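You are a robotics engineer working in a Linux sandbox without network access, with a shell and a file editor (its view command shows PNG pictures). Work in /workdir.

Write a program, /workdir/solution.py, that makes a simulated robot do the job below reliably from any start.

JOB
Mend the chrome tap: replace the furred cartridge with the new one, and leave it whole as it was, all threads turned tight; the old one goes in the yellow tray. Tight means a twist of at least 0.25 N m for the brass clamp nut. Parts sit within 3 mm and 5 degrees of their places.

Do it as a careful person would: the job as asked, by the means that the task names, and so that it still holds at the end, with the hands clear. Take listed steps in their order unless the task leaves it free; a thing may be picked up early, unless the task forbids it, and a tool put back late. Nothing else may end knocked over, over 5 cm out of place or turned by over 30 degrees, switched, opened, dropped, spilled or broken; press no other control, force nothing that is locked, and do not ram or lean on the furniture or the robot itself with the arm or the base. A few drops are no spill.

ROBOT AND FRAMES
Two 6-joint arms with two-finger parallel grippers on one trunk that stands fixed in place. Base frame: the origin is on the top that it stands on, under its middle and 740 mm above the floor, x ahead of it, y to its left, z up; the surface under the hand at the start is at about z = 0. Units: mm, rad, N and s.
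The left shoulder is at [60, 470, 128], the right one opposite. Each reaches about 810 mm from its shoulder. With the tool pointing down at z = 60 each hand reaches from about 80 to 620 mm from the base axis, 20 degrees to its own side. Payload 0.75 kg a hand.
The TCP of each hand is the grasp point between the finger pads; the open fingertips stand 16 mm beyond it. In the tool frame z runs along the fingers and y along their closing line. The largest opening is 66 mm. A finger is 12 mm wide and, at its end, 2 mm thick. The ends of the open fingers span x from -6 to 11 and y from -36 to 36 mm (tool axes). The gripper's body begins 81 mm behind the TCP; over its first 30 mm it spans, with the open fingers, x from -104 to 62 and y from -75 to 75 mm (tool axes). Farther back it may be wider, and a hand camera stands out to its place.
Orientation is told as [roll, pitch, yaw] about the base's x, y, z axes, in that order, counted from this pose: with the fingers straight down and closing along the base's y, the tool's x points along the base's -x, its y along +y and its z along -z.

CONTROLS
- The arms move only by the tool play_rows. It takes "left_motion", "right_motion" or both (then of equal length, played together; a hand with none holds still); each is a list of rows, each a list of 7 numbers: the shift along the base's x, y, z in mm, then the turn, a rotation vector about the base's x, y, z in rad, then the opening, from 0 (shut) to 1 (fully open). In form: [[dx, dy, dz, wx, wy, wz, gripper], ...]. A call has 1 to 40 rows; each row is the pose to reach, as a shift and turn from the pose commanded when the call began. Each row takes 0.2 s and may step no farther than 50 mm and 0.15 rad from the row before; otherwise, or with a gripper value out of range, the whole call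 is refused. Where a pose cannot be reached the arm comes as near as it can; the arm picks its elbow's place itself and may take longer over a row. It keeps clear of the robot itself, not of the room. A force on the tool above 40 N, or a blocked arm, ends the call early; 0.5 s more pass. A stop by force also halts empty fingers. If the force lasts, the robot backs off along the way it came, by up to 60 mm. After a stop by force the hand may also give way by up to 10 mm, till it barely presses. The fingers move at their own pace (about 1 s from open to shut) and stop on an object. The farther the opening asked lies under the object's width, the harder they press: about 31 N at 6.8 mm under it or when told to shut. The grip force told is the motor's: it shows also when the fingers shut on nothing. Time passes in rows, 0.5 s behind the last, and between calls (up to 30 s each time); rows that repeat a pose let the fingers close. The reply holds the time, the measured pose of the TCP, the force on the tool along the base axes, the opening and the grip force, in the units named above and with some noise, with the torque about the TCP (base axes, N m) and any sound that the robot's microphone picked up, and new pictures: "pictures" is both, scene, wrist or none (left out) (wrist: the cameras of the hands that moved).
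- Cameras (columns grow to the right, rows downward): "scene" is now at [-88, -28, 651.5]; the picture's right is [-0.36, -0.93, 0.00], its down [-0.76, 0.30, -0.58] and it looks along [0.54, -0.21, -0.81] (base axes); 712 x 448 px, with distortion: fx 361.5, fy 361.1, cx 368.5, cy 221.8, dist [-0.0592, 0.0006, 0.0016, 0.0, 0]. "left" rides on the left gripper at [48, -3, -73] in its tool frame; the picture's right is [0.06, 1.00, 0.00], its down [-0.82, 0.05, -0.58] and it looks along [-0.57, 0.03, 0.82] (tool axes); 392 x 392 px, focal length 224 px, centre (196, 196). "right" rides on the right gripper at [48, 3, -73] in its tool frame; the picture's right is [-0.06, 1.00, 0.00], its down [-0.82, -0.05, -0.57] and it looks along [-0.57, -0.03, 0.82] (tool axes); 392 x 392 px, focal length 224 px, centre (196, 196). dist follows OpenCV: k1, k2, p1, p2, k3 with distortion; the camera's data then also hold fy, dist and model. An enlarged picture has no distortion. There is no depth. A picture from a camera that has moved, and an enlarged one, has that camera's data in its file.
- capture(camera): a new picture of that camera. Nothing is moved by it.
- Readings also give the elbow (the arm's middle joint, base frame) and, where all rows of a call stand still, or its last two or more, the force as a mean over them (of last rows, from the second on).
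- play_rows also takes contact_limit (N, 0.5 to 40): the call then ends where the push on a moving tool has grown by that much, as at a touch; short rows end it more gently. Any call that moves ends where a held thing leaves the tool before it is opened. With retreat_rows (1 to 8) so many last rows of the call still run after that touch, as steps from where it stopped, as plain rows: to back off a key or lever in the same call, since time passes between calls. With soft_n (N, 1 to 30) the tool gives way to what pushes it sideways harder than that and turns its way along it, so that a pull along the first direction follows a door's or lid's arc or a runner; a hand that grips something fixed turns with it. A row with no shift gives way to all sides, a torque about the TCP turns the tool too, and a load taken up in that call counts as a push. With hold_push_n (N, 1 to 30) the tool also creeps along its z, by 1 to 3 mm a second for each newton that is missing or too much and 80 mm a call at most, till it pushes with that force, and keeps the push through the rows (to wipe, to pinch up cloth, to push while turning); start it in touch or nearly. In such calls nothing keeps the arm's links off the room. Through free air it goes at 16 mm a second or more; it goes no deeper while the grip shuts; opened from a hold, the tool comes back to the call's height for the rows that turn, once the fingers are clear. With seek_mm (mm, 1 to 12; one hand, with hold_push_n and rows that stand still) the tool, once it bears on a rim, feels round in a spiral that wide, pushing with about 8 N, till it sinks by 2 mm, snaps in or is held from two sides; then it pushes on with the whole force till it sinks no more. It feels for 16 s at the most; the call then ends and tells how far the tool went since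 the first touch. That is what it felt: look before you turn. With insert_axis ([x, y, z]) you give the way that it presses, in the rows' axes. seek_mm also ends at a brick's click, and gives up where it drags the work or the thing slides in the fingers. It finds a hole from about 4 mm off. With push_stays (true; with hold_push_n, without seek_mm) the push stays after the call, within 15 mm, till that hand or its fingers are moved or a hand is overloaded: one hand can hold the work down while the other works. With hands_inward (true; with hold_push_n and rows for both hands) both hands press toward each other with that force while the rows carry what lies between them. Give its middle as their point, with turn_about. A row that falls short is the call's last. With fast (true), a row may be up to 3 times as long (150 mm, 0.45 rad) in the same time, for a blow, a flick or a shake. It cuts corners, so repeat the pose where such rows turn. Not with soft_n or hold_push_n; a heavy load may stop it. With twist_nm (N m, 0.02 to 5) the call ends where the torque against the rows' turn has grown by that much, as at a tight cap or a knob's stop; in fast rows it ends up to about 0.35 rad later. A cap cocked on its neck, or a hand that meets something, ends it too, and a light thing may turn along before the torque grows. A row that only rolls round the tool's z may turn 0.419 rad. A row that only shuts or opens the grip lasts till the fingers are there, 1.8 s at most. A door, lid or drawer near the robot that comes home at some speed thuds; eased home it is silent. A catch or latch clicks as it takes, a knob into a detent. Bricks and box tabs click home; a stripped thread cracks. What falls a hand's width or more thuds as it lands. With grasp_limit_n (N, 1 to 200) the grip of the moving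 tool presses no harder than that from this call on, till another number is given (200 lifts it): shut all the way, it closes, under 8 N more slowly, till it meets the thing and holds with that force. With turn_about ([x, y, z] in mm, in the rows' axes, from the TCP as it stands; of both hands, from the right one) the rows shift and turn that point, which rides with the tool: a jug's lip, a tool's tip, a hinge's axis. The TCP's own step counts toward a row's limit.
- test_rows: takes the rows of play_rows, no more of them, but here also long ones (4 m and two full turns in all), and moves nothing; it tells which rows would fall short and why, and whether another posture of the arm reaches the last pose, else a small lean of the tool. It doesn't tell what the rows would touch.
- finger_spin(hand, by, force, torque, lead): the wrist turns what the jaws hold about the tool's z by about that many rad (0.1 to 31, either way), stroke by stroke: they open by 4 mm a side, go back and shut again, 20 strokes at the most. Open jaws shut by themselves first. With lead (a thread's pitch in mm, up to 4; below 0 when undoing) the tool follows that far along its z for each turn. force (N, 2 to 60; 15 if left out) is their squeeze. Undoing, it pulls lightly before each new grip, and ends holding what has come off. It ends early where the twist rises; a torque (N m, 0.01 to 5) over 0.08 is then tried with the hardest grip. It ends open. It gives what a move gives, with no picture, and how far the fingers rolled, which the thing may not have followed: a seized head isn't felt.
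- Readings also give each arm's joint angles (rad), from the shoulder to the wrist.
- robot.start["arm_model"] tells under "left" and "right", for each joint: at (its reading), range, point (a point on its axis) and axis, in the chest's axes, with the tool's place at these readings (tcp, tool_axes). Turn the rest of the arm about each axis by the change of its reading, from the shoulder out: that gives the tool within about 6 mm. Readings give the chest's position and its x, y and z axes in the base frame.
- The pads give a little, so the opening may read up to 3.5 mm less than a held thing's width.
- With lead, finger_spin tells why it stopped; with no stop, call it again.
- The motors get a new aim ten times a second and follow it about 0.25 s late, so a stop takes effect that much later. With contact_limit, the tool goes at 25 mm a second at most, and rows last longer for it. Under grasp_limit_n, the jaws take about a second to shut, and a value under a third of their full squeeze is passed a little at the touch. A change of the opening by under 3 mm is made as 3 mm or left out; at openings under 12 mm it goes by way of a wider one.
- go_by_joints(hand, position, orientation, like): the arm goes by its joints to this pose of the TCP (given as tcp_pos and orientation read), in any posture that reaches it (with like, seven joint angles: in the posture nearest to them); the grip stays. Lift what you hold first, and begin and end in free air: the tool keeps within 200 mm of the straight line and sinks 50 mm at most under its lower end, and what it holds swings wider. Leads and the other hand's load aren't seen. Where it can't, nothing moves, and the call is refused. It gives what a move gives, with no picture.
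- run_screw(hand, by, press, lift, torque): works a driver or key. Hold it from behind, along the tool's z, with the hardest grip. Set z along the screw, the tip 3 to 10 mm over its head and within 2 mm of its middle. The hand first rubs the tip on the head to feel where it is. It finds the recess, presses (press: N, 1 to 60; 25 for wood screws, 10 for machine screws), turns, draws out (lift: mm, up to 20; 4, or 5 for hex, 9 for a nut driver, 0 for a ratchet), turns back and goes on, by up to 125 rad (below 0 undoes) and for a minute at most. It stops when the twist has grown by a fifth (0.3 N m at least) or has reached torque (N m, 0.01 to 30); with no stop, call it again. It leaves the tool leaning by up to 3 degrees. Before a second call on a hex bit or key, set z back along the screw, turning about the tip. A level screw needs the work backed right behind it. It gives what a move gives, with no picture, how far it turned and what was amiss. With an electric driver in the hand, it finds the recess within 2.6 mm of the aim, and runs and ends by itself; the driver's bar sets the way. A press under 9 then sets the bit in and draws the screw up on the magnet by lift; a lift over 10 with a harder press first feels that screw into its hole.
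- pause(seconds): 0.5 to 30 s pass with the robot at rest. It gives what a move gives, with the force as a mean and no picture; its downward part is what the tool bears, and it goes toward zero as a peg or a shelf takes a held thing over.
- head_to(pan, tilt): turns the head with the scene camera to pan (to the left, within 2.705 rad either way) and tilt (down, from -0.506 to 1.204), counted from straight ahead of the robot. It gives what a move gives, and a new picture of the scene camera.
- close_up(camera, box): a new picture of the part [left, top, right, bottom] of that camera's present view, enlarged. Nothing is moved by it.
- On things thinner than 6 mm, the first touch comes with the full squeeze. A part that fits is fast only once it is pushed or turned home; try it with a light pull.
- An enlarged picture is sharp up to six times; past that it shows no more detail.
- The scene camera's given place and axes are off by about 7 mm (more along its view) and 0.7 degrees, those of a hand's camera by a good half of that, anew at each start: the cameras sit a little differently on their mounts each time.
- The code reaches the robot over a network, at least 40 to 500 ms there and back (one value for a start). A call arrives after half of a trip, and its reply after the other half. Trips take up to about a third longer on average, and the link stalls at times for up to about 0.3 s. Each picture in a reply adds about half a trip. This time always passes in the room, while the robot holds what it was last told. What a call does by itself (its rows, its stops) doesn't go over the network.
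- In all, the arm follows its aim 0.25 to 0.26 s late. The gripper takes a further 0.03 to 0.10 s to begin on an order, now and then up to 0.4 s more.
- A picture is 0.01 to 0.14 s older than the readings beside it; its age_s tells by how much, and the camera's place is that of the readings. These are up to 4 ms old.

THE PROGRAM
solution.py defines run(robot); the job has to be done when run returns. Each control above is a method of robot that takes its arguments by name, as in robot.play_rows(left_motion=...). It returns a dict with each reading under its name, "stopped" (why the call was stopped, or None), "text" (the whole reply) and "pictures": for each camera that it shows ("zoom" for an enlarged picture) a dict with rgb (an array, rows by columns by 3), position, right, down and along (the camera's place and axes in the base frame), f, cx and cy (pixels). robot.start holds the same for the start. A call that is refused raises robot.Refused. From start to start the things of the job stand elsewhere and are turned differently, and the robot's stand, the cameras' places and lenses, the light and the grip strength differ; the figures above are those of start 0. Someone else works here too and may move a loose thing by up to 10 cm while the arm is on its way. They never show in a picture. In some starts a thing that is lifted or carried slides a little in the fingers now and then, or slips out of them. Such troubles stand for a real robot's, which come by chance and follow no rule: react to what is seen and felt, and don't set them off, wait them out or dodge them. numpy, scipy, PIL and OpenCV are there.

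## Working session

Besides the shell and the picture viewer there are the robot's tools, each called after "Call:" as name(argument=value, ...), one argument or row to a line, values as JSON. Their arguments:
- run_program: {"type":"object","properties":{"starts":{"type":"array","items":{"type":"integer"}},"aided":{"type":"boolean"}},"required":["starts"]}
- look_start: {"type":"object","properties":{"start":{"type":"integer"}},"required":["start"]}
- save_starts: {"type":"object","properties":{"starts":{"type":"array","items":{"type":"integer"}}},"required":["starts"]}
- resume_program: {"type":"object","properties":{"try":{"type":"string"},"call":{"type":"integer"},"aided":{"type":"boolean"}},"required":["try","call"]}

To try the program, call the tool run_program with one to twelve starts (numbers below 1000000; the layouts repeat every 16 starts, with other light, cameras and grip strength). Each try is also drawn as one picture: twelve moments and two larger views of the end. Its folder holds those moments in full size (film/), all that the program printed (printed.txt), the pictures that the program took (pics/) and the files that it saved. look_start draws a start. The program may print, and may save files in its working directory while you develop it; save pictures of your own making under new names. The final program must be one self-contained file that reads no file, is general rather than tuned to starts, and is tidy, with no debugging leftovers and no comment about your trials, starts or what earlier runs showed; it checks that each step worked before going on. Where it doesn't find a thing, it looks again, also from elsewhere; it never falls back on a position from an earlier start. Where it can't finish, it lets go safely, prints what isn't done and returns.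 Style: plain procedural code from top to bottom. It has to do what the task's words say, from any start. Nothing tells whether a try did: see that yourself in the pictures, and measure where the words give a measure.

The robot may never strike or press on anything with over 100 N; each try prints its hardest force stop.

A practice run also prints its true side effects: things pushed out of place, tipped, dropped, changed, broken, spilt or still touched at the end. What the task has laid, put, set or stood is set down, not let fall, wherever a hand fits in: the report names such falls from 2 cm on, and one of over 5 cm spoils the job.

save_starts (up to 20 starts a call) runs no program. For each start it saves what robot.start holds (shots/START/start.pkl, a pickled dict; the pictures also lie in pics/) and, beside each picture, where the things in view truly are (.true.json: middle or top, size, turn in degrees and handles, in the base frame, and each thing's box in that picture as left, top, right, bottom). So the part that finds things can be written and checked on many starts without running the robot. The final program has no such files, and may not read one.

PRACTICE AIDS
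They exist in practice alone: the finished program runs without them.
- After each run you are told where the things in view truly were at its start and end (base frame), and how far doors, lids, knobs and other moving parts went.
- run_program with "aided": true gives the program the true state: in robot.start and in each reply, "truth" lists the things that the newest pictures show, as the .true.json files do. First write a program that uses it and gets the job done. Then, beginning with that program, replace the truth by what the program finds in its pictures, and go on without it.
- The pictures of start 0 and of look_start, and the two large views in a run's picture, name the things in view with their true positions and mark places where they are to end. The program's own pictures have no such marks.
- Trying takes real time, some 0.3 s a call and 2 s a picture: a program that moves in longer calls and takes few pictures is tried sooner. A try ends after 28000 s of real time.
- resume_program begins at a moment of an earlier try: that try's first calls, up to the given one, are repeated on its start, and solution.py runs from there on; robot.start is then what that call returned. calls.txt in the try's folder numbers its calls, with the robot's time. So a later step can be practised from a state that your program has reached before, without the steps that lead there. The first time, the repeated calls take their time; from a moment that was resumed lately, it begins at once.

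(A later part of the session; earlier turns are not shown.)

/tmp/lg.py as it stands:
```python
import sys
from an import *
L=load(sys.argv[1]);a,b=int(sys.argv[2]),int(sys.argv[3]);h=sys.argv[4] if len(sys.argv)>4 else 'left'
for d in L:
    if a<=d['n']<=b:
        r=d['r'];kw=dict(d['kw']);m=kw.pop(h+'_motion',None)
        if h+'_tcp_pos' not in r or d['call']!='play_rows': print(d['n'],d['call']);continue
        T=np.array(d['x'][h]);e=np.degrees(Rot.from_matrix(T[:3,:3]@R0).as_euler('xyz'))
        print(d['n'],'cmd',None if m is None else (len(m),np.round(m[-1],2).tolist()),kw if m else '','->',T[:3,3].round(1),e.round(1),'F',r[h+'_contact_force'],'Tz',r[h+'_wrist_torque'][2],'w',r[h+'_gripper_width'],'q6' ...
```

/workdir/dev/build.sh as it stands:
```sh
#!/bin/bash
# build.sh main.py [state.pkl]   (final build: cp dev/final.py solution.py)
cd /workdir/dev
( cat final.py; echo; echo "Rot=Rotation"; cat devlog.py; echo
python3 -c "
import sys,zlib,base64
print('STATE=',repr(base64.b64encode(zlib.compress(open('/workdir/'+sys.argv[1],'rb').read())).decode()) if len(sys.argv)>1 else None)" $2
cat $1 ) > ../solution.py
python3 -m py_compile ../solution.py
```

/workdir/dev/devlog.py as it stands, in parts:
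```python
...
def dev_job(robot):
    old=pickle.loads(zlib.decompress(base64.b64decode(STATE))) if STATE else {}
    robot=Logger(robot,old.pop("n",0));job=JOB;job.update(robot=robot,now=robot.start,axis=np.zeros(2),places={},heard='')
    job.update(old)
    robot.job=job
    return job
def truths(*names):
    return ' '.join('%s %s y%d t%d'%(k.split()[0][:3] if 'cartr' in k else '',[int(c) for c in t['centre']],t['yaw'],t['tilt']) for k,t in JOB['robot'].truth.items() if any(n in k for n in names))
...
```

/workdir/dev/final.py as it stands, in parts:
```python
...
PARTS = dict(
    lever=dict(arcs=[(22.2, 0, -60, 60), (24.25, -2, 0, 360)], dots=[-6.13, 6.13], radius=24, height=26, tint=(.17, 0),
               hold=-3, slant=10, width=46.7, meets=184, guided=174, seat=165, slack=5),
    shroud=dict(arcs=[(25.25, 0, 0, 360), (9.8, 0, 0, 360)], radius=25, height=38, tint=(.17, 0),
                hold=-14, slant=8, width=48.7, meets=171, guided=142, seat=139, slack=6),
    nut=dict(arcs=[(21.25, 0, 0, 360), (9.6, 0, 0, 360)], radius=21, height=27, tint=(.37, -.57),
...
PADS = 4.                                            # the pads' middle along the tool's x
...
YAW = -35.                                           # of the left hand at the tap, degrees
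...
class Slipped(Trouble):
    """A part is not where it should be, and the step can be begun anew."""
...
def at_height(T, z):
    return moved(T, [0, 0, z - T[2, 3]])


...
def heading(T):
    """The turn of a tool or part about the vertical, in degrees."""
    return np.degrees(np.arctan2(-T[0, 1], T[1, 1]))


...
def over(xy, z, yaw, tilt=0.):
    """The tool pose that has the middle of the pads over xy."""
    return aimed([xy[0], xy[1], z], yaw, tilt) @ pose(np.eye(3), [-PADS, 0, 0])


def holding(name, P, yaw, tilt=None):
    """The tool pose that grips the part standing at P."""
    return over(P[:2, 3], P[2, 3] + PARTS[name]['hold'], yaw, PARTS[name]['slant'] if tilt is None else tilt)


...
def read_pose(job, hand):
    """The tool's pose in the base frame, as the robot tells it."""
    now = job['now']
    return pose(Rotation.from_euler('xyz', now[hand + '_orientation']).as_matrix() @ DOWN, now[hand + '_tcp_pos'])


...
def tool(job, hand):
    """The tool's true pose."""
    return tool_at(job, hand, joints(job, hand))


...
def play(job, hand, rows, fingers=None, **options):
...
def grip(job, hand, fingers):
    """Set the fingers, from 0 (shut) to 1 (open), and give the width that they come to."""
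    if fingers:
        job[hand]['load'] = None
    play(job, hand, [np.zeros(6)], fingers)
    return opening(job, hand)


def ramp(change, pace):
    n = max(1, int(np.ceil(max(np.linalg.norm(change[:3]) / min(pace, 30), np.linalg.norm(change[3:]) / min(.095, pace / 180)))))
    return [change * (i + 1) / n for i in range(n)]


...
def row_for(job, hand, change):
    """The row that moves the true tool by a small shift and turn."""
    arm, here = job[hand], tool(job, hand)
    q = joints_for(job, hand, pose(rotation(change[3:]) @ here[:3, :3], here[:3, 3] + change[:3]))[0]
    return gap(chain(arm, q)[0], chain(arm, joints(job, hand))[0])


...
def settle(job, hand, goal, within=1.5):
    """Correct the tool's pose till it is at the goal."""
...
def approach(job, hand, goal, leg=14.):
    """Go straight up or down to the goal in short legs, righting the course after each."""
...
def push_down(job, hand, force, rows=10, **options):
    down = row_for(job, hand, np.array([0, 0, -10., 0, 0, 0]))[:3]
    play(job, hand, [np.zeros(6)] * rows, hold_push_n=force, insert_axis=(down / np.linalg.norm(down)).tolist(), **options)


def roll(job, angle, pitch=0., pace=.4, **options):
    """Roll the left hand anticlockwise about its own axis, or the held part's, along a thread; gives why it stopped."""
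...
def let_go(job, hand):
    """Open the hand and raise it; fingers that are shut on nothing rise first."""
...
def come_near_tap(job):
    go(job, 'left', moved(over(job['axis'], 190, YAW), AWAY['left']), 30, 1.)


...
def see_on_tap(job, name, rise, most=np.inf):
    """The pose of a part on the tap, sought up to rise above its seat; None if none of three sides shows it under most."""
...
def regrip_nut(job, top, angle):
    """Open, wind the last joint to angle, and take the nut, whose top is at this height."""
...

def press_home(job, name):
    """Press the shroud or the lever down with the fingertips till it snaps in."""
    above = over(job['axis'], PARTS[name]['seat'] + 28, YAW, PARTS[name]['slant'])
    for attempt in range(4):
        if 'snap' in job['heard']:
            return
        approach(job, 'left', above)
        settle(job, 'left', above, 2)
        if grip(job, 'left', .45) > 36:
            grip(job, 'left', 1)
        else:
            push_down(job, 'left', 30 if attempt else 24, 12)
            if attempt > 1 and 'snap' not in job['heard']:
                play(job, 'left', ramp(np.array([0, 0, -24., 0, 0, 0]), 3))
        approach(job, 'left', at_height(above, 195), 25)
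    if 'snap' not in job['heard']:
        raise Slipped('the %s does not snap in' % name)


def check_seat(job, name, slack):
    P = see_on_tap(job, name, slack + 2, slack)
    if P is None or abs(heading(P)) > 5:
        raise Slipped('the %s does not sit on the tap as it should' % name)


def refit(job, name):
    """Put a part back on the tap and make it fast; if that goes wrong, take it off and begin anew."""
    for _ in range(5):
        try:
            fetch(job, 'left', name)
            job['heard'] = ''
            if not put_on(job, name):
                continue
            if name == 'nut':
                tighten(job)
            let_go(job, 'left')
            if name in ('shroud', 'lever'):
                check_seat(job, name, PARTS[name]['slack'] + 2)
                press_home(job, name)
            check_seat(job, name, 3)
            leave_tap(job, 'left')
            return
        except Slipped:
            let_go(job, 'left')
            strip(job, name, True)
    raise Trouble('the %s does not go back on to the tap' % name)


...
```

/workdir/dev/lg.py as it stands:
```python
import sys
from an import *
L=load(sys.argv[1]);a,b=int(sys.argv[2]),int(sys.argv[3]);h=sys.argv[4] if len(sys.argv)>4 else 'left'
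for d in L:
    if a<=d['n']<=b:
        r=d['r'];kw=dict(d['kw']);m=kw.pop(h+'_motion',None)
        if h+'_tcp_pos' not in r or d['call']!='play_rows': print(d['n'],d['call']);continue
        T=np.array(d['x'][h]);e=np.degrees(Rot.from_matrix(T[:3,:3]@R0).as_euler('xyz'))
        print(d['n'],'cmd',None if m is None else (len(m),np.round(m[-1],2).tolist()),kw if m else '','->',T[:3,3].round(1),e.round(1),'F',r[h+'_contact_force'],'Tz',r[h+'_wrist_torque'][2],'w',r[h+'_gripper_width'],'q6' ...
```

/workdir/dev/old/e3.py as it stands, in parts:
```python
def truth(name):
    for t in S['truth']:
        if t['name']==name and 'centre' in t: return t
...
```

```bash
cd /workdir; for s in 150 154 146; do echo "### $s"; grep -E "== (strip|refit|set_down|put_on|press_home) shroud|fit shroud|grip shroud|  yaw" runs/049_start$s/dev.txt | cut -c1-150; done; for r in 039 040 046 049; do for d in runs/${r}_start*; do grep "fit shroud" $d/dev.txt | tail -1 | grep -oE " y-?[0-9]+ t" | tr -d '\n'; done; echo; done
```

```text
### 150
86 == strip shroud
90   fit shroud (3, 3, 0) [  1.1   0.1 139. ] lean [ 0. -0.] yaw -0 seen 0.70 | T  [390, 40, 120] y-90 t0
98 grip shroud p [  3.7  -2.1 122.9] o [ -0.2  -7.9 -35.1] F [-2.4, 3.4, 2.9] Tz 0.01 w 48.6 q6 0.32
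108   fit shroud (10, 2, 10) [  2.3   0.6 205.2] lean [-0.6  1.9] yaw -35 seen 0.90 | T  [390, 41, 186] y-88 t2
108 == set_down shroud
114   fit shroud (10, 2, 10) [ -1.9 236.2  67.2] lean [0.4 0.3] yaw -35 seen 0.95 | T  [387, 277, 49] y-88 t1
266   yaw 42
328   yaw -35
371   yaw -35
457 == refit shroud
461   fit shroud (30, 30, 0) [ -0.1 235.3  47. ] lean [ 0. -0.] yaw 0 seen 0.98 | T  [389, 276, 28] y-88 t0
461   yaw -35
464   fit shroud (10, 10, 0) [ -0.1 235.4  47. ] lean [ 0. -0.] yaw 0 seen 0.99 | T  [389, 276, 28] y-88 t0
468 grip shroud p [  2.7 232.2  32.4] o [  0.1  -7.9 -35.2] F [1.2, 0.4, 5.0] Tz -0.01 w 48.2 q6 -0.10
471   fit shroud (10, 2, 10) [ -1.  234.5  96.4] lean [0.  0.2] yaw -35 seen 0.94 | T  [387, 276, 78] y-87 t0
471 == put_on shroud
475   fit shroud (10, 2, 10) [-28.3  40.5 232.4] lean [-0.  -0.8] yaw -35 seen 0.90 | T  [359, 82, 213] y-85 t1
479   fit shroud (10, 2, 10) [  1.3  -0.9 182.5] lean [0.1 0. ] yaw -35 seen 0.89 | T  [389, 40, 164] y-85 t0
505   fit shroud (10, 2, 10) [  1.5  -0.4 139.6] lean [-0.4  0.6] yaw -35 seen 0.65 | T  [389, 41, 121] y-84 t0
505   fit shroud (12, 2, 14) [  2.2  -1.2 138.5] lean [-2.3  1.1] yaw -35 seen 0.63 | T  [389, 41, 121] y-84 t0
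505   fit shroud (12, 2, 14) [  3.9  -1.9 139.3] lean [ 3.6 -2.3] yaw -35 seen 0.58 | T  [389, 41, 121] y-84 t0
505   fit shroud (12, 2, 14) [  6.5  -3.  134.1] lean [-14.5   9. ] yaw -35 seen 0.58 | T  [389, 41, 121] y-84 t0
505   fit shroud (12, 2, 14) [ 11.9  -6.8 137.4] lean [12.1 -8.7] yaw -35 seen 0.49 | T  [389, 41, 121] y-84 t0
512   fit shroud (0.7, 0.7, 6.0) [  1.7  -0.1 139. ] lean [0. 0.] yaw -0 seen 0.83 | T  [389, 41, 121] y-84 t0
512 == press_home shroud
523   fit shroud (0.7, 0.7, 3.0) [  1.5   0.  137.9] lean [ 0. -0.] yaw -0 seen 0.78 | T  [389, 41, 120] y-85 t0
528   yaw -32
### 154
101 == strip shroud
105   fit shroud (3, 3, 0) [  0.9  -0.1 139. ] lean [-0.  0.] yaw -0 seen 0.86 | T  [389, 41, 120] y-90 t0
113 grip shroud p [  3.4  -2.1 124.9] o [  0.   -7.9 -34.9] F [-0.7, 1.0, 3.6] Tz 0.03 w 48.6 q6 0.28
129   fit shroud (10, 2, 10) [  0.3   0.1 212.4] lean [-0.8  0.7] yaw -35 seen 0.94 | T  [389, 41, 193] y-90 t1
129 == set_down shroud
135   fit shroud (10, 2, 10) [ -2.1 237.3  65.2] lean [0.2 0.2] yaw -35 seen 0.99 | T  [387, 279, 47] y-86 t0
298   yaw 50
367   yaw -35
409   yaw -35
503 == refit shroud
507   fit shroud (30, 30, 0) [  1.1 233.9  47. ] lean [ 0. -0.] yaw 0 seen 0.95 | T  [390, 275, 28] y-85 t0
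507   yaw -35
510   fit shroud (10, 10, 0) [  0.9 233.5  47. ] lean [ 0. -0.] yaw -0 seen 0.98 | T  [390, 275, 28] y-85 t0
518 grip shroud p [  4.8 231.2  32.7] o [ -0.   -8.  -35.1] F [-0.6, 0.4, 0.5] Tz 0.03 w 47.9 q6 -0.14
521   fit shroud (10, 2, 10) [  4.5 230.9  99.5] lean [-0.7  0.9] yaw -35 seen 0.94 | T  [393, 273, 81] y-86 t1
521 == put_on shroud
525   fit shroud (10, 2, 10) [-27.5  39.5 227.2] lean [-1.3 -0.2] yaw -35 seen 0.93 | T  [360, 82, 208] y-84 t1
529   fit shroud (10, 2, 10) [  0.3  -1.1 181.5] lean [ 0.3 -0.1] yaw -35 seen 0.92 | T  [388, 41, 162] y-84 t1
555   fit shroud (10, 2, 10) [  1.2  -0.4 140.2] lean [-0.2  0.3] yaw -35 seen 0.84 | T  [389, 41, 121] y-84 t0
562   fit shroud (0.7, 0.7, 6.0) [  1.   -0.6 140.1] lean [-0. -0.] yaw -0 seen 0.69 | T  [389, 41, 121] y-83 t0
562 == press_home shroud
573   fit shroud (0.7, 0.7, 3.0) [  0.9  -0.2 139.1] lean [0. 0.] yaw -0 seen 0.74 | T  [389, 42, 120] y-84 t0
578   yaw -35
### 146
86 == strip shroud
90   fit shroud (3, 3, 0) [  1.   -0.2 139. ] lean [ 0. -0.] yaw 0 seen 0.78 | T  [390, 41, 120] y-90 t0
99 grip shroud p [  4.3  -2.7 125.1] o [ -0.2  -7.8 -35.1] F [-2.8, 3.7, 1.8] Tz 0.02 w 48.6 q6 0.30
108   fit shroud (10, 2, 10) [  1.3   0.1 204.9] lean [-1.2  1.6] yaw -35 seen 0.91 | T  [390, 41, 186] y-89 t2
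108 == set_down shroud
114   fit shroud (10, 2, 10) [ -1.9 238.2  69.6] lean [ 0.4 -0.2] yaw -35 seen 0.93 | T  [385, 280, 52] y-89 t0
270   yaw 43
334   yaw -35
382   yaw -35
476 == refit shroud
480   fit shroud (30, 30, 0) [ -0.2 234.3  47. ] lean [ 0. -0.] yaw 0 seen 0.97 | T  [388, 276, 28] y-90 t0
480   yaw -35
483   fit shroud (10, 10, 0) [ -0.5 234.1  47. ] lean [ 0. -0.] yaw -0 seen 0.92 | T  [388, 276, 28] y-90 t0
487 grip shroud p [  2.8 232.   31.8] o [ -0.   -7.7 -35. ] F [2.5, -1.2, 8.1] Tz -0.04 w 48.6 q6 -0.12
490   fit shroud (10, 2, 10) [  1.  234.2  97.9] lean [-0.1 -0.1] yaw -35 seen 0.94 | T  [389, 276, 80] y-89 t0
490 == put_on shroud
494   fit shroud (10, 2, 10) [-27.5  36.8 235.9] lean [ 0.1 -0.7] yaw -35 seen 0.90 | T  [361, 78, 217] y-89 t1
498   fit shroud (10, 2, 10) [  1.8  -1.2 177.3] lean [ 0.7 -0.3] yaw -35 seen 0.91 | T  [390, 40, 158] y-90 t1
523   fit shroud (10, 2, 10) [  1.1  -0.4 139.8] lean [-0.3  0.4] yaw -35 seen 0.75 | T  [390, 41, 121] y-89 t0
530   fit shroud (0.7, 0.7, 6.0) [  1.2  -0.5 139.4] lean [-0. -0.] yaw -0 seen 0.74 | T  [389, 41, 121] y-89 t0
530 == press_home shroud
544   fit shroud (0.7, 0.7, 3.0) [  1.3  -0.3 138.2] lean [-0. -0.] yaw 0 seen 0.74 | T  [390, 41, 120] y-90 t0
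549   yaw -33
 y-89 t y-89 t y-91 t y-79 t y-90 t y-90 t y-90 t y-90 t y-89 t y-90 t y-89 t y-89 t
 y-89 t y-91 t y-90 t y-82 t y-91 t y-89 t y-90 t y-88 t y-85 t y-87 t y-91 t y-88 t
 y-91 t y-90 t y-89 t y-85 t y-89 t y-88 t y-91 t y-90 t y-91 t y-90 t y-85 t y-89 t
 y-90 t y-90 t y-89 t y-90 t y-85 t y-90 t y-90 t y-90 t y-84 t y-88 t y-89 t y-89 t
```

```bash
cd /workdir/dev; cp final.py old/final_v49.py; python3 - <<'E'
s=open('final.py').read()
a=s.index('def press_home(job, name):'); b=s.index('def refit(job, name):')
s=s[:a]+'''def check_seat(job, name, slack, askew):
    """The part's pose on the tap, which has to be within slack of its seat and turned by less than askew."""
    P = see_on_tap(job, name, slack + 2, slack)
    if P is None or abs(heading(P)) > askew:
        raise Slipped('the %s does not sit on the tap as it should' % name)
    return P


def line_up(job, name):
    """See that the part is ready to be pressed home, and turn the lever into line with the spout while it is still loose."""
    for _ in range(3):
        P = check_seat(job, name, PARTS[name]['slack'] + 2, 12)
        if abs(heading(P)) < 2:
            return
        approach(job, 'left', holding(name, P, YAW, 0))
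        settle(job, 'left', holding(name, P, YAW, 0), 1.2)
        grip(job, 'left', 0)
        roll(job, np.radians(-heading(P)), pace=.05)
        let_go(job, 'left')


def ease_off(job):
    """Take a push back the way it came till the left hand rises, so that the fingertips do not drag what they pressed."""
    low, up = tool(job, 'left')[2, 3], row_for(job, 'left', np.array([0, 0, 12., 0, 0, 0]))[:3]
    for _ in range(10):
        if tool(job, 'left')[2, 3] < low + 5:
            play(job, 'left', [np.r_[up, 0, 0, 0]])


def press_home(job, name):
    """Press the shroud or the lever down with the fingertips till it snaps in."""
    above = over(job['axis'], PARTS[name]['seat'] + 28, YAW, PARTS[name]['slant'])
    for attempt in range(4):
        if 'snap' in job['heard']:
            return
        line_up(job, name)
        approach(job, 'left', above)
        settle(job, 'left', above, 2)
        if grip(job, 'left', .45) > 36:
            grip(job, 'left', 1)
        else:
            push_down(job, 'left', 30 if attempt or name == 'lever' else 24, 12)
            if attempt > 1 and 'snap' not in job['heard']:
                play(job, 'left', ramp(np.array([0, 0, -24., 0, 0, 0]), 3))
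            ease_off(job)
        approach(job, 'left', at_height(above, 195), 25)
    if 'snap' not in job['heard']:
        raise Slipped('the %s does not snap in' % name)


'''+s[b:]
s=s.replace("""                check_seat(job, name, PARTS[name]['slack'] + 2)
                press_home(job, name)
            check_seat(job, name, 3)
""","""                press_home(job, name)
            check_seat(job, name, 3, 3.3)
""")
open('final.py','w').write(s)
E
python3 lint.py
cat > e22.py <<'E'
def run(robot):
    job=dev_job(robot)
    P=see_on_tap(job,'lever',7,7)
    print('seen',P[:3,3].round(1),round(heading(P),1),truths('lever','cartr'))
    for off in (-6,):
        goal=holding('lever',P,YAW,0)
        approach(job,'left',goal); settle(job,'left',goal,1.2)
        grip(job,'left',0)
        roll(job,np.radians(off),pace=.05); print(job['now']['left_wrist_torque'])
        let_go(job,'left')
        P=see_on_tap(job,'lever',7,7)
        print('seen',P[:3,3].round(1),round(heading(P),1),truths('lever','cartr'))
    press_home(job,'lever')
    P=see_on_tap(job,'lever',5,3)
    print('seen',P[:3,3].round(1),round(heading(P),1),truths('lever','cartr'))
E
./build.sh e22.py runs/049_start155/state_613.pkl
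```

```text
unused []
1478 lines, longest [(125, 609), (125, 1376), (127, 566), (128, 464), (129, 624), (129, 778)]
```

Call:
resume_program(
  try="049_start155",
  call=613,
  aided=true,
)

```text
start 155: the program ran to its end; ended at 745 s after 38 calls; force stops 0; side effects: none; picture: runs/051_start155/film.png
truly, at the start (base frame, mm): new cartridge middle [486.0, -128.0, 49.0], turned -165.0 degrees; chrome shroud middle [390.0, 40.0, 120.0], turned -90.0 degrees; chrome tap lever middle [357.0, 40.0, 152.0], turned -90.0 degrees; yellow tray top [250.0, -175.0, 13.0], turned -90.0 degrees; yellow tray middle [250.0, -175.0, 24.0], turned -90.0 degrees; mixer tap body middle [344.0, 40.0, 62.0], turned -90.0 degrees; plumbing job board middle [350.0, 40.0, 14.0], turned -90.0 degrees; tap leaflet middle [620.0, 40.0, 133.0], turned -90.0 degrees
truly, at the end (base frame, mm): chrome shroud middle [389.0, 41.0, 120.0], turned -88.0 degrees; chrome tap lever middle [356.0, 43.0, 152.0], turned -92.0 degrees; furred cartridge middle [253.0, -181.0, 26.0], turned 18.0 degrees; yellow tray top [250.0, -175.0, 13.0], turned -90.0 degrees; mixer tap body middle [343.0, 41.0, 62.0], turned -90.0 degrees; plumbing job board middle [350.0, 40.0, 14.0], turned -90.0 degrees; tap leaflet middle [620.0, 40.0, 133.0], turned -90.0 degrees; yellow tray middle [250.0, -175.0, 24.0], turned -90.0 degrees
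seen [  0.6  -0.2 167.4] 1.7 new [389, 42, 118] y-92 t0  [356, 41, 153] y-90 t0
[0.13, -0.04, 0.08]
seen [  0.8  -0.1 167.2] -4.1 new [389, 42, 118] y-92 t0  [357, 45, 153] y-95 t0
seen [  0.4  -0.2 166.2] -0.8 new [390, 41, 118] y-92 t0  [356, 43, 152] y-92 t0
```

```bash
cd /workdir; cat runs/051_start155/dev.txt | cut -c1-170; cd dev; python3 lg.py 051_start155 625 660 | cut -c1-220
```

```text
616   fit lever (0.7, 0.7, 4.2) [  0.6  -0.2 167.4] lean [0. 0.] yaw 2 seen 0.88 | T  [356, 41, 153] y-90 t0
619 roll -0.10 p [  3.5  -2.2 166.4] o [  0.1   1.  -40.6] F [-0.5, -0.2, -1.3] Tz 0.08 w 47.0 q6 0.21
626   fit lever (0.7, 0.7, 4.2) [  0.8  -0.1 167.2] lean [-0. -0.] yaw -4 seen 0.89 | T  [357, 45, 153] y-95 t0
626 == press_home lever
629   fit lever (0.7, 0.7, 5.3999999999999995) [  0.8  -0.  167.2] lean [-0.  0.] yaw -4 seen 0.92 | T  [357, 45, 153] y-95 t0
635 roll 0.08 p [  3.4  -1.5 163.8] o [ -0.2  -0.1 -30.8] F [11.6, -14.3, 2.1] Tz -0.02 w 47.2 q6 0.38
640   fit lever (0.7, 0.7, 5.3999999999999995) [  0.8  -0.1 167.4] lean [ 0. -0.] yaw -0 seen 0.90 | T  [357, 42, 153] y-91 t0
644 !! heard: snap
644 push 30  p [  2.7  -0.6 183.4] o [ -1.1 -14.9 -35.4] F [-1.5, 0.3, 34.2] Tz 0.12 w 30.4 q6 0.33
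651   fit lever (0.7, 0.7, 3.0) [  0.4  -0.2 166.2] lean [0. 0.] yaw -1 seen 0.90 | T  [356, 43, 152] y-92 t0
625 pause
626 close_up
627 cmd (1, [-0.81, -0.63, -1.01, 0.0, 0.01, 0.0, 1.0]) {} -> [  3.2  -2.5 197.7] [ -0.2  -1.8 -34.7] F [-3.3, 5.3, -4.3] Tz 0.03 w 65.9 q6 0.314 
628 pause
629 close_up
630 cmd (2, [1.38, -0.24, -15.05, 0.02, 0.02, -0.01, 1.0]) {} -> [  2.2  -2.6 191.7] [ -0.2  -1.1 -34.7] F [1.1, -0.4, 3.9] Tz 0.02 w 65.9 q6 0.314 
631 cmd (2, [1.97, 0.31, -14.53, 0.01, 0.01, -0.0, 1.0]) {} -> [  4.2  -2.1 175.7] [  0.2   0.4 -35.4] F [2.1, -3.3, 3.6] Tz 0.0 w 65.9 q6 0.298 
632 cmd (2, [-0.71, 0.28, -7.06, -0.01, -0.01, 0.01, 1.0]) {} -> [  4.7  -2.9 152.8] [  0.5   1.5 -35.2] F [14.7, -18.8, 3.6] Tz -0.04 w 65.9 q6 0.302 
633 cmd (2, [-1.02, 1.02, 10.59, -0.02, -0.01, 0.0, 1.0]) {} -> [  3.2  -1.9 163.5] [ -0.2   0.1 -34.9] F [14.9, -19.0, 4.3] Tz 0.0 w 65.9 q6 0.305 
634 cmd (1, [0.0, 0.0, 0.0, 0.0, 0.0, 0.0, 0.0]) {} -> [  3.2  -1.7 163.9] [ -0.2   0.1 -34.8] F [9.4, -12.1, 0.7] Tz 0.0 w 47.2 q6 0.309 
635 cmd (2, [0.0, 0.0, 0.0, 0.0, 0.01, 0.07, 0.0]) {'turn_about': [-3.307679874936417, 2.248367895708798, -0.06399726936828562]} -> [  3.4  -1.5 163.8] [ -0.2  -0.1 -30.8] F [11.6, -14.3, 2.1] Tz -0.02 w 47.2 q6 0.379 
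636 cmd (1, [0.0, 0.0, 0.0, 0.0, 0.0, 0.0, 1.0]) {} -> [  3.4  -1.4 164. ] [ -0.2  -0.1 -30.6] F [12.0, -15.8, 3.1] Tz 0.03 w 65.9 q6 0.38 
637 cmd (2, [-0.35, 0.64, 10.07, 0.01, 0.01, -0.01, 1.0]) {} -> [  2.4   0.3 187.3] [ -0.3  -0.8 -30.6] F [-11.9, 14.4, -5.4] Tz 0.0 w 65.9 q6 0.38 
638 cmd (1, [1.85, -3.24, 4.56, -0.01, -0.01, -0.08, 1.0]) {} -> [  4.9  -2.9 191.4] [ -0.4  -1.  -34.5] F [0.7, -2.1, 1.2] Tz 0.0 w 65.9 q6 0.312 
639 pause
640 close_up
641 cmd (2, [-2.36, 1.53, 8.44, -0.09, -0.14, 0.02, 1.0]) {} -> [  4.6  -2.7 189.2] [  0.3  -9.2 -35.5] F [11.3, -14.8, 3.7] Tz -0.02 w 65.9 q6 0.312 
642 cmd (1, [-0.9, 0.41, 4.02, -0.01, -0.01, 0.01, 1.0]) {} -> [  4.   -0.9 190.5] [  0.2  -9.8 -34.8] F [12.7, -15.6, 4.3] Tz -0.03 w 65.9 q6 0.326 
643 cmd (1, [0.0, 0.0, 0.0, 0.0, 0.0, 0.0, 0.45]) {} -> [  3.8  -1.1 190.8] [  0.2 -10.  -34.7] F [9.2, -12.8, 2.6] Tz 0.01 w 30.1 q6 0.328 
644 cmd (12, [0.0, 0.0, 0.0, 0.0, 0.0, 0.0, 0.45]) {'hold_push_n': 30, 'insert_axis': [0.006628846808316811, -0.0010194908034366719, -0.9999775092613301]} -> [  2.7  -0.6 183.4] [ -1.1 -14.9 -35.4] F [-1.5, 0.3, 34.2] Tz
645 cmd (1, [-0.14, -0.04, 12.01, 0.0, 0.0, 0.0, 0.45]) {} -> [  2.6  -0.6 183.6] [ -1.  -14.3 -35.4] F [-8.6, 10.0, 14.0] Tz 0.03 w 30.1 q6 0.325 
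646 cmd (1, [-0.14, -0.04, 12.01, 0.0, 0.0, 0.0, 0.45]) {} -> [  2.9  -0.8 183.6] [ -0.6 -13.2 -35.3] F [-6.1, 7.6, 6.8] Tz -0.03 w 29.9 q6 0.325 
647 cmd (1, [-0.14, -0.04, 12.01, 0.0, 0.0, 0.0, 0.45]) {} -> [  1.8   0.5 183.6] [ -0.1 -11.6 -35.4] F [-8.3, 10.5, -2.7] Tz -0.02 w 30.1 q6 0.325 
648 cmd (1, [-0.14, -0.04, 12.01, 0.0, 0.0, 0.0, 0.45]) {} -> [  1.6   0.7 194.5] [ -0.2 -11.5 -35. ] F [-8.4, 11.3, -5.1] Tz -0.01 w 30.1 q6 0.326 
649 cmd (3, [3.05, -3.16, -6.0, 0.1, 0.15, -0.03, 1.0]) {} -> [  3.5  -3.9 189.7] [ -0.3  -0.9 -34.9] F [-11.3, 13.5, -5.8] Tz 0.04 w 65.9 q6 0.311 
650 pause
651 close_up
```

```bash
cd /workdir; for r in 034 039 040 046 049; do for d in runs/${r}_start*; do python3 - $d <<'E'
import sys,re
t=open(sys.argv[1]+'/dev.txt').read().split('\n')
i=[k for k,l in enumerate(t) if '== tighten' in l]
if not i: print(sys.argv[1],'none'); sys.exit()
i=i[-1]
j=[k for k,l in enumerate(t) if '== refit shroud' in l]
j=j[0] if j else len(t)
first=[l for l in t[:i] if 'fit nut' in l][:1]
after=[l for l in t[i:j] if 'fit nut' in l]
rolls=[l for l in t[i:j] if ' roll ' in l]
tq=[re.search(r'grew[^;]*',l).group(0) for l in t[i:j] if 'torque grew' in l]
g=lambda l:l.split('| T')[1]
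print(sys.argv[1][5:],g(first[0]) if first else '',g(after[-1]) if after else None,len(rolls),[re.search(r'Tz (\S+)',l).group(1) for l in rolls[-2:]],[x[:22] for x in tq])
E
done; done
```

```text
runs/034_start6 none
039_start112   [290, 41, 119] y-90 t0   [289, 42, 119] y-101 t0 5 ['-0.11', '0.0'] ['grew by the amount ask', 'grew by the amount ask']
039_start113   [389, 41, 119] y-90 t0   [388, 42, 119] y-132 t0 5 ['-0.38', '-0.04'] ['grew by the amount ask', 'grew by the amount ask']
039_start114   [389, 41, 119] y-90 t0   [389, 42, 119] y-95 t0 5 ['-0.37', '-0.04'] ['grew by the amount ask', 'grew by the amount ask']
runs/039_start115 none
039_start116   [390, 41, 119] y-90 t0   [389, 41, 119] y-86 t0 5 ['-0.28', '-0.05'] ['grew by the amount ask', 'grew by the amount ask']
039_start117   [289, -9, 119] y-90 t0   [289, -8, 119] y-94 t0 5 ['-0.33', '-0.02'] ['grew by the amount ask', 'grew by the amount ask']
039_start118   [390, 41, 119] y-90 t0   [389, 41, 119] y-88 t0 5 ['-0.19', '-0.02'] ['grew by the amount ask', 'grew by the amount ask']
039_start119   [390, 41, 119] y-90 t0   [389, 42, 119] y-95 t0 5 ['-0.43', '0.02'] ['grew by the amount ask', 'grew by the amount ask']
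039_start120   [390, 41, 119] y-90 t0   [389, 41, 119] y-113 t0 5 ['-0.14', '-0.02'] ['grew by the amount ask', 'grew by the amount ask']
039_start121   [390, 41, 119] y-90 t0   [389, 41, 119] y-87 t0 5 ['-0.13', '-0.08'] ['grew by the amount ask', 'grew by the amount ask']
039_start122   [390, 41, 119] y-90 t0   [389, 41, 119] y-100 t0 5 ['-0.16', '-0.02'] ['grew by the amount ask', 'grew by the amount ask']
039_start123   [390, 41, 119] y-90 t0   [390, 41, 119] y-100 t0 5 ['-0.37', '-0.05'] ['grew by the amount ask', 'grew by the amount ask']
040_start115   [390, 40, 119] y-90 t0   [389, 41, 119] y-129 t0 5 ['-0.47', '-0.14'] ['grew by the amount ask', 'grew by the amount ask']
040_start124   [290, 41, 119] y-90 t0   [289, 42, 119] y-83 t0 5 ['-0.23', '-0.09'] ['grew by the amount ask', 'grew by the amount ask']
040_start125   [390, 41, 119] y-90 t0   [389, 41, 119] y-83 t0 5 ['-0.3', '-0.01'] ['grew by the amount ask', 'grew by the amount ask']
040_start126   [391, 41, 119] y-90 t0   [389, 41, 119] y-128 t0 5 ['-0.32', '-0.03'] ['grew by the amount ask', 'grew by the amount ask']
040_start127   [391, 41, 119] y-90 t0   [389, 41, 119] y-84 t0 5 ['-0.15', '0.0'] ['grew by the amount ask', 'grew by the amount ask']
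040_start128   [290, 41, 119] y-90 t0   [289, 41, 119] y-128 t0 5 ['-0.3', '-0.04'] ['grew by the amount ask', 'grew by the amount ask']
040_start129   [390, 41, 119] y-90 t0   [389, 42, 119] y-63 t0 5 ['-0.41', '0.0'] ['grew by the amount ask', 'grew by the amount ask']
040_start130   [390, 41, 119] y-90 t0   [388, 42, 119] y-100 t0 5 ['-0.32', '-0.02'] ['grew by the amount ask', 'grew by the amount ask']
040_start131   [390, 41, 119] y-90 t0   [389, 42, 119] y-104 t0 5 ['-0.39', '-0.02'] ['grew by the amount ask', 'grew by the amount ask']
040_start132   [390, 41, 119] y-90 t0   [389, 42, 119] y-100 t0 5 ['-0.38', '0.0'] ['grew by the amount ask', 'grew by the amount ask']
040_start133   [289, -9, 119] y-90 t0   [289, -9, 119] y-97 t0 5 ['-0.31', '-0.02'] ['grew by the amount ask', 'grew by the amount ask']
040_start134   [390, 40, 119] y-90 t0   [390, 41, 119] y-102 t0 5 ['-0.14', '-0.05'] ['grew by the amount ask', 'grew by the amount ask']
046_start134   [390, 41, 119] y-90 t0   [391, 40, 119] y40 t0 6 ['-0.22', '-0.05'] ['grew by the amount ask', 'grew by the amount ask']
046_start135   [390, 40, 119] y-90 t0   [389, 42, 119] y-110 t0 5 ['-0.21', '0.0'] ['grew by the amount ask', 'grew by the amount ask']
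046_start136   [389, 41, 119] y-90 t0   [389, 42, 119] y-114 t0 5 ['-0.58', '-0.14'] ['grew by the amount ask', 'grew by the amount ask']
046_start137   [389, 42, 119] y-90 t0   [389, 41, 119] y-114 t0 5 ['-0.35', '-0.03'] ['grew by the amount ask', 'grew by the amount ask']
046_start138   [389, 41, 119] y-90 t0   [388, 42, 119] y-115 t0 5 ['-0.46', '-0.06'] ['grew by the amount ask', 'grew by the amount ask']
046_start139   [390, 40, 119] y-90 t0   [390, 41, 119] y-97 t0 5 ['-0.24', '-0.02'] ['grew by the amount ask', 'grew by the amount ask']
046_start140   [290, 41, 119] y-90 t0   [289, 42, 119] y-97 t0 5 ['-0.09', '-0.04'] ['grew by the amount ask', 'grew by the amount ask']
046_start141   [390, 40, 119] y-90 t0   [389, 41, 119] y-101 t0 5 ['-0.3', '-0.05'] ['grew by the amount ask', 'grew by the amount ask']
046_start142   [390, 40, 119] y-90 t0   [389, 41, 119] y63 t0 6 ['-0.33', '-0.07'] ['grew by the amount ask', 'grew by the amount ask']
046_start143   [390, 41, 119] y-90 t0   [390, 41, 119] y101 t0 5 ['-0.22', '0.0'] ['grew by the amount ask', 'grew by the amount ask']
046_start144   [290, 41, 119] y-90 t0   [289, 42, 119] y-114 t0 5 ['-0.38', '-0.11'] ['grew by the amount ask', 'grew by the amount ask']
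046_start145   [390, 41, 119] y-90 t0   [389, 41, 119] y-113 t0 5 ['-0.44', '-0.14'] ['grew by the amount ask', 'grew by the amount ask']
049_start146   [390, 41, 119] y-90 t0   [389, 41, 119] y-118 t0 5 ['-0.42', '-0.1'] ['grew by the amount ask', 'grew by the amount ask']
049_start147   [390, 41, 119] y-90 t0   [390, 41, 119] y-100 t0 5 ['-0.36', '-0.06'] ['grew by the amount ask', 'grew by the amount ask']
049_start148   [390, 41, 119] y-90 t0   [389, 41, 119] y-97 t0 5 ['-0.26', '-0.03'] ['grew by the amount ask', 'grew by the amount ask']
049_start149   [289, -9, 119] y-90 t0   [289, -8, 119] y-115 t0 5 ['-0.26', '-0.03'] ['grew by the amount ask', 'grew by the amount ask']
049_start150   [389, 41, 119] y-90 t0   [389, 41, 119] y-115 t0 5 ['-0.27', '-0.06'] ['grew by the amount ask', 'grew by the amount ask']
049_start151   [390, 41, 119] y-90 t0   [389, 41, 119] y-113 t0 5 ['-0.56', '-0.05'] ['grew by the amount ask', 'grew by the amount ask']
049_start152   [390, 41, 119] y-90 t0   [389, 41, 119] y-113 t0 5 ['-0.43', '-0.05'] ['grew by the amount ask', 'grew by the amount ask']
049_start153   [391, 41, 119] y-90 t0   [390, 41, 119] y-116 t0 5 ['-0.19', '-0.05'] ['grew by the amount ask', 'grew by the amount ask']
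049_start154   [389, 41, 119] y-90 t0   [389, 42, 119] y-113 t0 5 ['-0.14', '-0.14'] ['grew by the amount ask', 'grew by the amount ask']
049_start155   [391, 41, 119] y-90 t0   [389, 42, 119] y-99 t0 5 ['-0.25', '-0.08'] ['grew by the amount ask', 'grew by the amount ask']
049_start156   [289, 41, 119] y-90 t0   [289, 42, 119] y-114 t0 5 ['-0.19', '-0.04'] ['grew by the amount ask', 'grew by the amount ask']
049_start157   [391, 41, 119] y-89 t0   [389, 41, 119] y-110 t0 5 ['-0.19', '-0.06'] ['grew by the amount ask', 'grew by the amount ask']
```

```bash
cd /workdir; python3 - <<'E'
import json
L=[json.loads(l) for l in open('runs/049_start146/log.jsonl')]
seen=set()
for d in L:
    for t in d['r'].get('truth') or []:
        k=(t.get('name'),tuple(sorted(t)))
        if k not in seen: seen.add(k); print(d['n'],t)
E
cat runs/034_start6/printed.txt | head -40; cat dev/e1[5-7].py | head -60; sed -n '/== tighten/,/== refit shroud/p' runs/049_start146/dev.txt | cut -c1-170
```

```text
0 {'name': 'new cartridge', 'centre': [485.0, -90.0, 49.0], 'size': [25.0, 25.0, 80.0], 'yaw': -7.0, 'tilt': 0, 'foot_top_z': [9.0, 89.0]}
0 {'name': 'chrome shroud', 'centre': [390.0, 40.0, 120.0], 'size': [50.0, 50.0, 38.0], 'yaw': -90.0, 'tilt': 0, 'foot_top_z': [101.0, 139.0]}
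0 {'name': 'chrome tap lever', 'centre': [357.0, 40.0, 152.0], 'size': [48.0, 114.0, 26.0], 'yaw': -90.0, 'tilt': 0, 'foot_top_z': [139.0, 165.0]}
0 {'name': 'yellow tray', 'top': [250.0, -175.0, 13.0], 'size': [100.0, 80.0], 'yaw': -90.0}
0 {'name': 'yellow tray', 'centre': [250.0, -175.0, 24.0], 'size': [110.0, 90.0, 30.0], 'yaw': -90.0, 'tilt': 0, 'foot_top_z': [9.0, 39.0]}
0 {'name': 'mixer tap body', 'centre': [344.0, 40.0, 62.0], 'size': [180.0, 223.0, 105.0], 'yaw': -90.0, 'tilt': 0, 'foot_top_z': [9.0, 114.0]}
0 {'name': 'plumbing job board', 'centre': [350.0, 40.0, 14.0], 'size': [600.0, 330.0, 27.0], 'yaw': -90.0, 'tilt': 0, 'foot_top_z': [0.0, 27.0]}
0 {'name': 'tap leaflet', 'centre': [620.0, 40.0, 133.0], 'size': [420.0, 193.0, 265.0], 'yaw': -90.0, 'tilt': 0, 'foot_top_z': [0.0, 265.0]}
70 {'name': 'furred cartridge', 'centre': [390.0, 41.0, 118.0], 'size': [25.0, 25.0, 80.0], 'yaw': -90.0, 'tilt': 0, 'foot_top_z': [78.0, 158.0]}
108 {'name': 'brass clamp nut', 'centre': [390.0, 41.0, 119.0], 'size': [42.0, 42.0, 27.0], 'yaw': -90.0, 'tilt': 0, 'foot_top_z': [106.0, 133.0]}
127 {'name': 'red thrust ring', 'centre': [390.0, 41.0, 124.0], 'size': [32.0, 32.0, 9.0], 'yaw': -90.0, 'tilt': 0, 'foot_top_z': [120.0, 129.0]}
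0 0.312 -0.14  [389, 42, 119] y-106 t0
1 0.337 -0.14  [389, 42, 119] y-106 t0
2 0.339 -0.28  [389, 42, 119] y-106 t0
3 0.353 -0.46  [389, 42, 119] y-106 t0
4 0.367 -0.55  [389, 42, 119] y-106 t0
5 0.386 -0.59  [389, 42, 119] y-105 t0
6 0.428 -0.47  [389, 42, 119] y-102 t0
7 0.457 -0.4  [389, 42, 119] y-101 t0
8 0.499 -0.31  [389, 42, 119] y-98 t0
9 0.532 -0.19  [389, 41, 119] y-97 t0
10 0.557 -0.1  [389, 41, 119] y-95 t0
11 0.588 -0.13  [389, 41, 119] y-93 t0
12 0.613 -0.12  [389, 41, 119] y-92 t0
13 0.642 -0.08  [389, 41, 119] y-90 t0
14 0.668 -0.07  [389, 41, 119] y-89 t0
15 0.693 -0.07  [389, 41, 119] y-87 t0
free 0.721 -0.02
free 0.744 0.0
free 0.775 -0.06
free 0.799 0.0
free 0.822 0.0
def run(robot):
    job=dev_job(robot)
    P=upright([1,0],165)
    go(job,'left',over([1,0],190,YAW,20),15,rest=1)
    for rows in ([[0,0,20.],[0,0,40]],[[0,0,45.]],[[0,0,70.]]):
        approach(job,'left',holding('lever',P,YAW,20));settle(job,'left',holding('lever',P,YAW,20))
        take_hold(job,'left','lever',P)
        r=play(job,'left',[np.r_[x,0,0,0] for x in rows],0,pictures='scene',fast=rows[0][2]>50)
        show(job,'up');say('    ',r['left_grasp_force'],truths('lever','body'))
        if 'pop' in job['heard']: break
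        grip(job,'left',1)
    see_held(job,'left')
def rows_for(job,hand,shift):
    q=joints(job,hand)
    q2=joints_for(job,hand,moved(tool(job,hand),shift))[0]
    return gap(chain(job[hand],q2)[0],chain(job[hand],q)[0])
def run(robot):
    job=dev_job(robot)
    h='left'
    xy=np.array([70.,75.]);rad=np.array([.74,-.67]);tan=np.array([.67,.74])
    def err():
        P=part_at(job,h);b=apply(P,[0,0,-38]);e=b[:2]-xy
        return np.array([e@rad,e@tan,P[2,3]])
    carry(job,h,upright([-30,110],203,YAW),30)
    for trial in range(30):
        kind='ABCDE'[trial%5]
        carry(job,h,upright(xy+[-20,25],225,YAW),30)
        carry(job,h,upright(xy,209,YAW),12,rest=1)
        out=[]
        if kind in 'AB':
            for _ in range(4):
                carry(job,h,upright(xy,176,YAW),7)
                if np.linalg.norm(err()[:2])<.9: break
            out.append(err())
            if kind=='A': push_down(job,h,8,1)
            else:
                d=rows_for(job,h,[0,0,-20])[:3]
                play(job,h,[np.zeros(6)],hold_push_n=8,insert_axis=(d/np.linalg.norm(d)).tolist())
            out.append(err())
        else:
            carry(job,h,upright(xy,192,YAW),7)
            step,gain=dict(C=(2.5,.6),D=(5,.8),E=(1.5,.5))[kind]
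            for _ in range(25):
                P=part_at(job,h);e=apply(P,[0,0,-38])[:2]-xy
                out.append(err())
                if P[2,3]<164: break
                play(job,h,[rows_for(job,h,np.r_[-gain*e,-step])])
        say(kind,' '.join('(%.1f %.1f %.0f)'%tuple(e) for e in out))
    say('axis',rows_for(job,h,[0,0,-20]))
def run(robot):
    job=dev_job(robot)
    come_near_tap(job)
    P=see_on_tap(job,'nut',0)
    approach(job,'left',holding('nut',P,YAW))
    regrip_nut(job,133,.3)
    for i in range(16):
        up=-job['left']['axis']
        r=play(job,'left',[np.r_[0,0,0,up*.025]],turn_about=(PADS*read_pose(job,'left')[:3,0]).tolist(),pictures='scene')
        print(i,r['left_joint angles'][-1],r['left_wrist_torque'][2],truths('nut'))
    grip(job,'left',1)
425 == tighten
432 grip nut p [  0.8   4.5 131. ] o [ 0.   0.2 97.7] F [10.9, -13.7, 0.4] Tz 0.02 w 41.0 q6 2.60
433 push 4  p [  0.6   4.5 131.1] o [-0.4  0.9 97.7] F [12.3, -15.1, 8.5] Tz -0.05 w 41.0 q6 2.60
434 roll -5.20 p [ -2.7   1.6 131.2] o [  0.8   0.6 160.2] F [7.7, -8.6, 2.4] Tz 0.06 w 40.7 q6 -2.59
441 grip nut p [  0.9   3.1 129. ] o [ 0.1  0.2 97.3] F [13.4, -14.8, 5.1] Tz -0.04 w 41.0 q6 2.59
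442 roll -5.20 p [ -1.9   1.  128. ] o [  0.   -0.3 160. ] F [7.0, -7.8, 2.9] Tz 0.06 w 41.0 q6 -2.59
451 grip nut p [  0.5   4.9 132.2] o [ 0.2  0.  97. ] F [5.0, -6.7, 8.9] Tz 0.01 w 41.0 q6 2.58
452 roll -5.20 p [ -3.4   1.8 130.8] o [  0.1  -0.1 159.4] F [5.8, -7.6, 8.3] Tz 0.07 w 41.0 q6 -2.60
458 grip nut p [  0.6   4.6 129.4] o [ 0.1 -0.1 97.2] F [-11.2, 12.7, -0.4] Tz 0.02 w 41.0 q6 2.59
459 !! stopped in row 34 (left hand): the torque grew by the amount asked; the commanded pose is now the measured one
459 roll -3.90 p [  1.2  -5.5 128.7] o [ -0.4  -0.2 -89. ] F [0.1, 1.9, 0.9] Tz -0.42 w 41.0 q6 -0.65
467 grip nut p [  5.6  -2.  131.2] o [ -0.2  -0.2 -23.1] F [-2.8, 3.5, -4.0] Tz 0.04 w 41.0 q6 0.49
468 !! stopped in row 4 (left hand): the torque grew by the amount asked; the commanded pose is now the measured one
468 roll -0.50 p [  5.5  -2.2 131.2] o [ -0.2  -0.2 -24.1] F [-1.8, 2.6, 0.6] Tz -0.1 w 41.0 q6 0.47
475   fit nut (0.7, 0.7, 3.0) [  1.5  -0.4 131.7] lean [-0.  0.] yaw -0 seen 0.84 | T  [389, 41, 119] y-118 t0
476 == refit shroud
```

```bash
cd /workdir/dev; grep "== refit shroud" ../runs/049_start15{3,4,5,7}/dev.txt; cat > e23.py <<'E'
def run(robot):
    job=dev_job(robot)
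    come_near_tap(job)
    P=see_on_tap(job,'nut',0)
    approach(job,'left',holding('nut',P,YAW))
    regrip_nut(job,133,.3)
    out=[]
    for i in range(18):
        up=-job['left']['axis']
        r=play(job,'left',[np.r_[0,0,0,up*.02]],turn_about=(PADS*read_pose(job,'left')[:3,0]).tolist(),pictures='wrist')
        out.append((r['left_wrist_torque'][2],int(job['robot'].truth['brass clamp nut']['yaw'])))
    print(out)
    grip(job,'left',1)
E
n=$(grep "== refit shroud" ../runs/049_start154/dev.txt | cut -d' ' -f1); ./build.sh e23.py runs/049_start154/state_$n.pkl; echo $n
```

```text
../runs/049_start153/dev.txt:469 == refit shroud
../runs/049_start154/dev.txt:503 == refit shroud
../runs/049_start155/dev.txt:512 == refit shroud
../runs/049_start157/dev.txt:480 == refit shroud
503
```

Call:
resume_program(
  try="049_start154",
  call=503,
  aided=true,
)

```text
start 154: the program ran to its end; ended at 731 s after 33 calls; force stops 0; side effects: none; picture: runs/052_start154/film.png
truly, at the start (base frame, mm): new cartridge middle [364.0, -102.0, 49.0], turned 15.0 degrees; chrome shroud middle [390.0, 40.0, 120.0], turned -90.0 degrees; chrome tap lever middle [357.0, 40.0, 152.0], turned -90.0 degrees; yellow tray top [250.0, -175.0, 13.0], turned -90.0 degrees; yellow tray middle [250.0, -175.0, 24.0], turned -90.0 degrees; mixer tap body middle [344.0, 40.0, 62.0], turned -90.0 degrees; plumbing job board middle [350.0, 40.0, 14.0], turned -90.0 degrees; tap leaflet middle [620.0, 40.0, 133.0], turned -90.0 degrees
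truly, at the end (base frame, mm): new cartridge middle [389.0, 41.0, 118.0], turned 90.0 degrees; red thrust ring middle [389.0, 42.0, 124.0], turned -50.0 degrees; brass clamp nut middle [389.0, 42.0, 119.0], turned -93.0 degrees; chrome shroud middle [390.0, 275.0, 28.0], turned -85.0 degrees; chrome tap lever middle [264.0, 274.0, 22.0], turned -90.0 degrees; furred cartridge middle [253.0, -179.0, 26.0], turned 20.0 degrees; yellow tray top [250.0, -175.0, 13.0], turned -90.0 degrees; mixer tap body middle [342.0, 41.0, 62.0], turned -90.0 degrees; plumbing job board middle [350.0, 40.0, 14.0], turned -90.0 degrees; tap leaflet middle [620.0, 40.0, 133.0], turned -90.0 degrees; yellow tray middle [250.0, -175.0, 24.0], turned -90.0 degrees
[(-0.19, -113), (-0.4, -113), (-0.49, -113), (-0.41, -111), (-0.29, -109), (-0.28, -108), (-0.2, -106), (-0.14, -105), (-0.16, -103), (-0.15, -102), (-0.09, -101), (-0.09, -100), (-0.1, -99), (-0.1, -97), (-0.07, -96), (-0.1, -95), (-0.1, -94), (-0.09, -93)]
```

```bash
cd /workdir/dev; ./build.sh e23.py runs/049_start153/state_469.pkl; grep "== refit shroud" ../runs/049_start156/dev.txt
```

```text
478 == refit shroud
```

Call:
resume_program(
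  try="049_start153",
  call=469,
  aided=true,
)

```text
start 153: the program ran to its end; ended at 677 s after 35 calls; force stops 0; side effects: none; picture: runs/053_start153/film.png
truly, at the start (base frame, mm): new cartridge middle [377.0, -180.0, 49.0], turned -136.0 degrees; chrome shroud middle [390.0, 40.0, 120.0], turned -90.0 degrees; chrome tap lever middle [357.0, 40.0, 152.0], turned -90.0 degrees; yellow tray top [250.0, -175.0, 13.0], turned -90.0 degrees; yellow tray middle [250.0, -175.0, 24.0], turned -90.0 degrees; mixer tap body middle [344.0, 40.0, 62.0], turned -90.0 degrees; plumbing job board middle [350.0, 40.0, 14.0], turned -90.0 degrees; tap leaflet middle [620.0, 40.0, 133.0], turned -90.0 degrees
truly, at the end (base frame, mm): new cartridge middle [390.0, 41.0, 118.0], turned -89.0 degrees; red thrust ring middle [390.0, 41.0, 124.0], turned -50.0 degrees; brass clamp nut middle [390.0, 41.0, 119.0], turned -96.0 degrees; chrome shroud middle [391.0, 275.0, 28.0], turned -89.0 degrees; chrome tap lever middle [262.0, 274.0, 22.0], turned -88.0 degrees; furred cartridge middle [254.0, -184.0, 26.0], turned 18.0 degrees; yellow tray top [250.0, -175.0, 13.0], turned -90.0 degrees; mixer tap body middle [344.0, 41.0, 62.0], turned -90.0 degrees; plumbing job board middle [350.0, 40.0, 14.0], turned -90.0 degrees; tap leaflet middle [620.0, 40.0, 133.0], turned -90.0 degrees; yellow tray middle [250.0, -175.0, 24.0], turned -90.0 degrees
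[(-0.15, -116), (-0.37, -116), (-0.44, -116), (-0.35, -114), (-0.26, -112), (-0.23, -111), (-0.18, -110), (-0.16, -108), (-0.12, -107), (-0.1, -106), (-0.07, -104), (-0.1, -103), (-0.06, -102), (-0.05, -101), (-0.08, -99), (-0.05, -98), (-0.07, -97), (-0.07, -96)]
```

```bash
cd /workdir/dev; cat > e24.py <<'E'
def run(robot):
    job=dev_job(robot)
    come_near_tap(job)
    P=see_on_tap(job,'nut',0)
    approach(job,'left',holding('nut',P,YAW))
    regrip_nut(job,133,.3)
    out=[]
    for i in range(18):
        up=-job['left']['axis']
        r=play(job,'left',[np.r_[0,0,0,-up*.025]],turn_about=(PADS*read_pose(job,'left')[:3,0]).tolist(),pictures='wrist')
        t=job['robot'].truth
        out.append((r['left_wrist_torque'][2],int(t['brass clamp nut']['yaw']),int(t['mixer tap body']['yaw']),r['left_gripper_width']))
        if abs(r['left_wrist_torque'][2])>.95: break
    print(out,job['heard'])
    grip(job,'left',1)
E
./build.sh e24.py runs/049_start153/state_469.pkl
```

```text
(no output)
```

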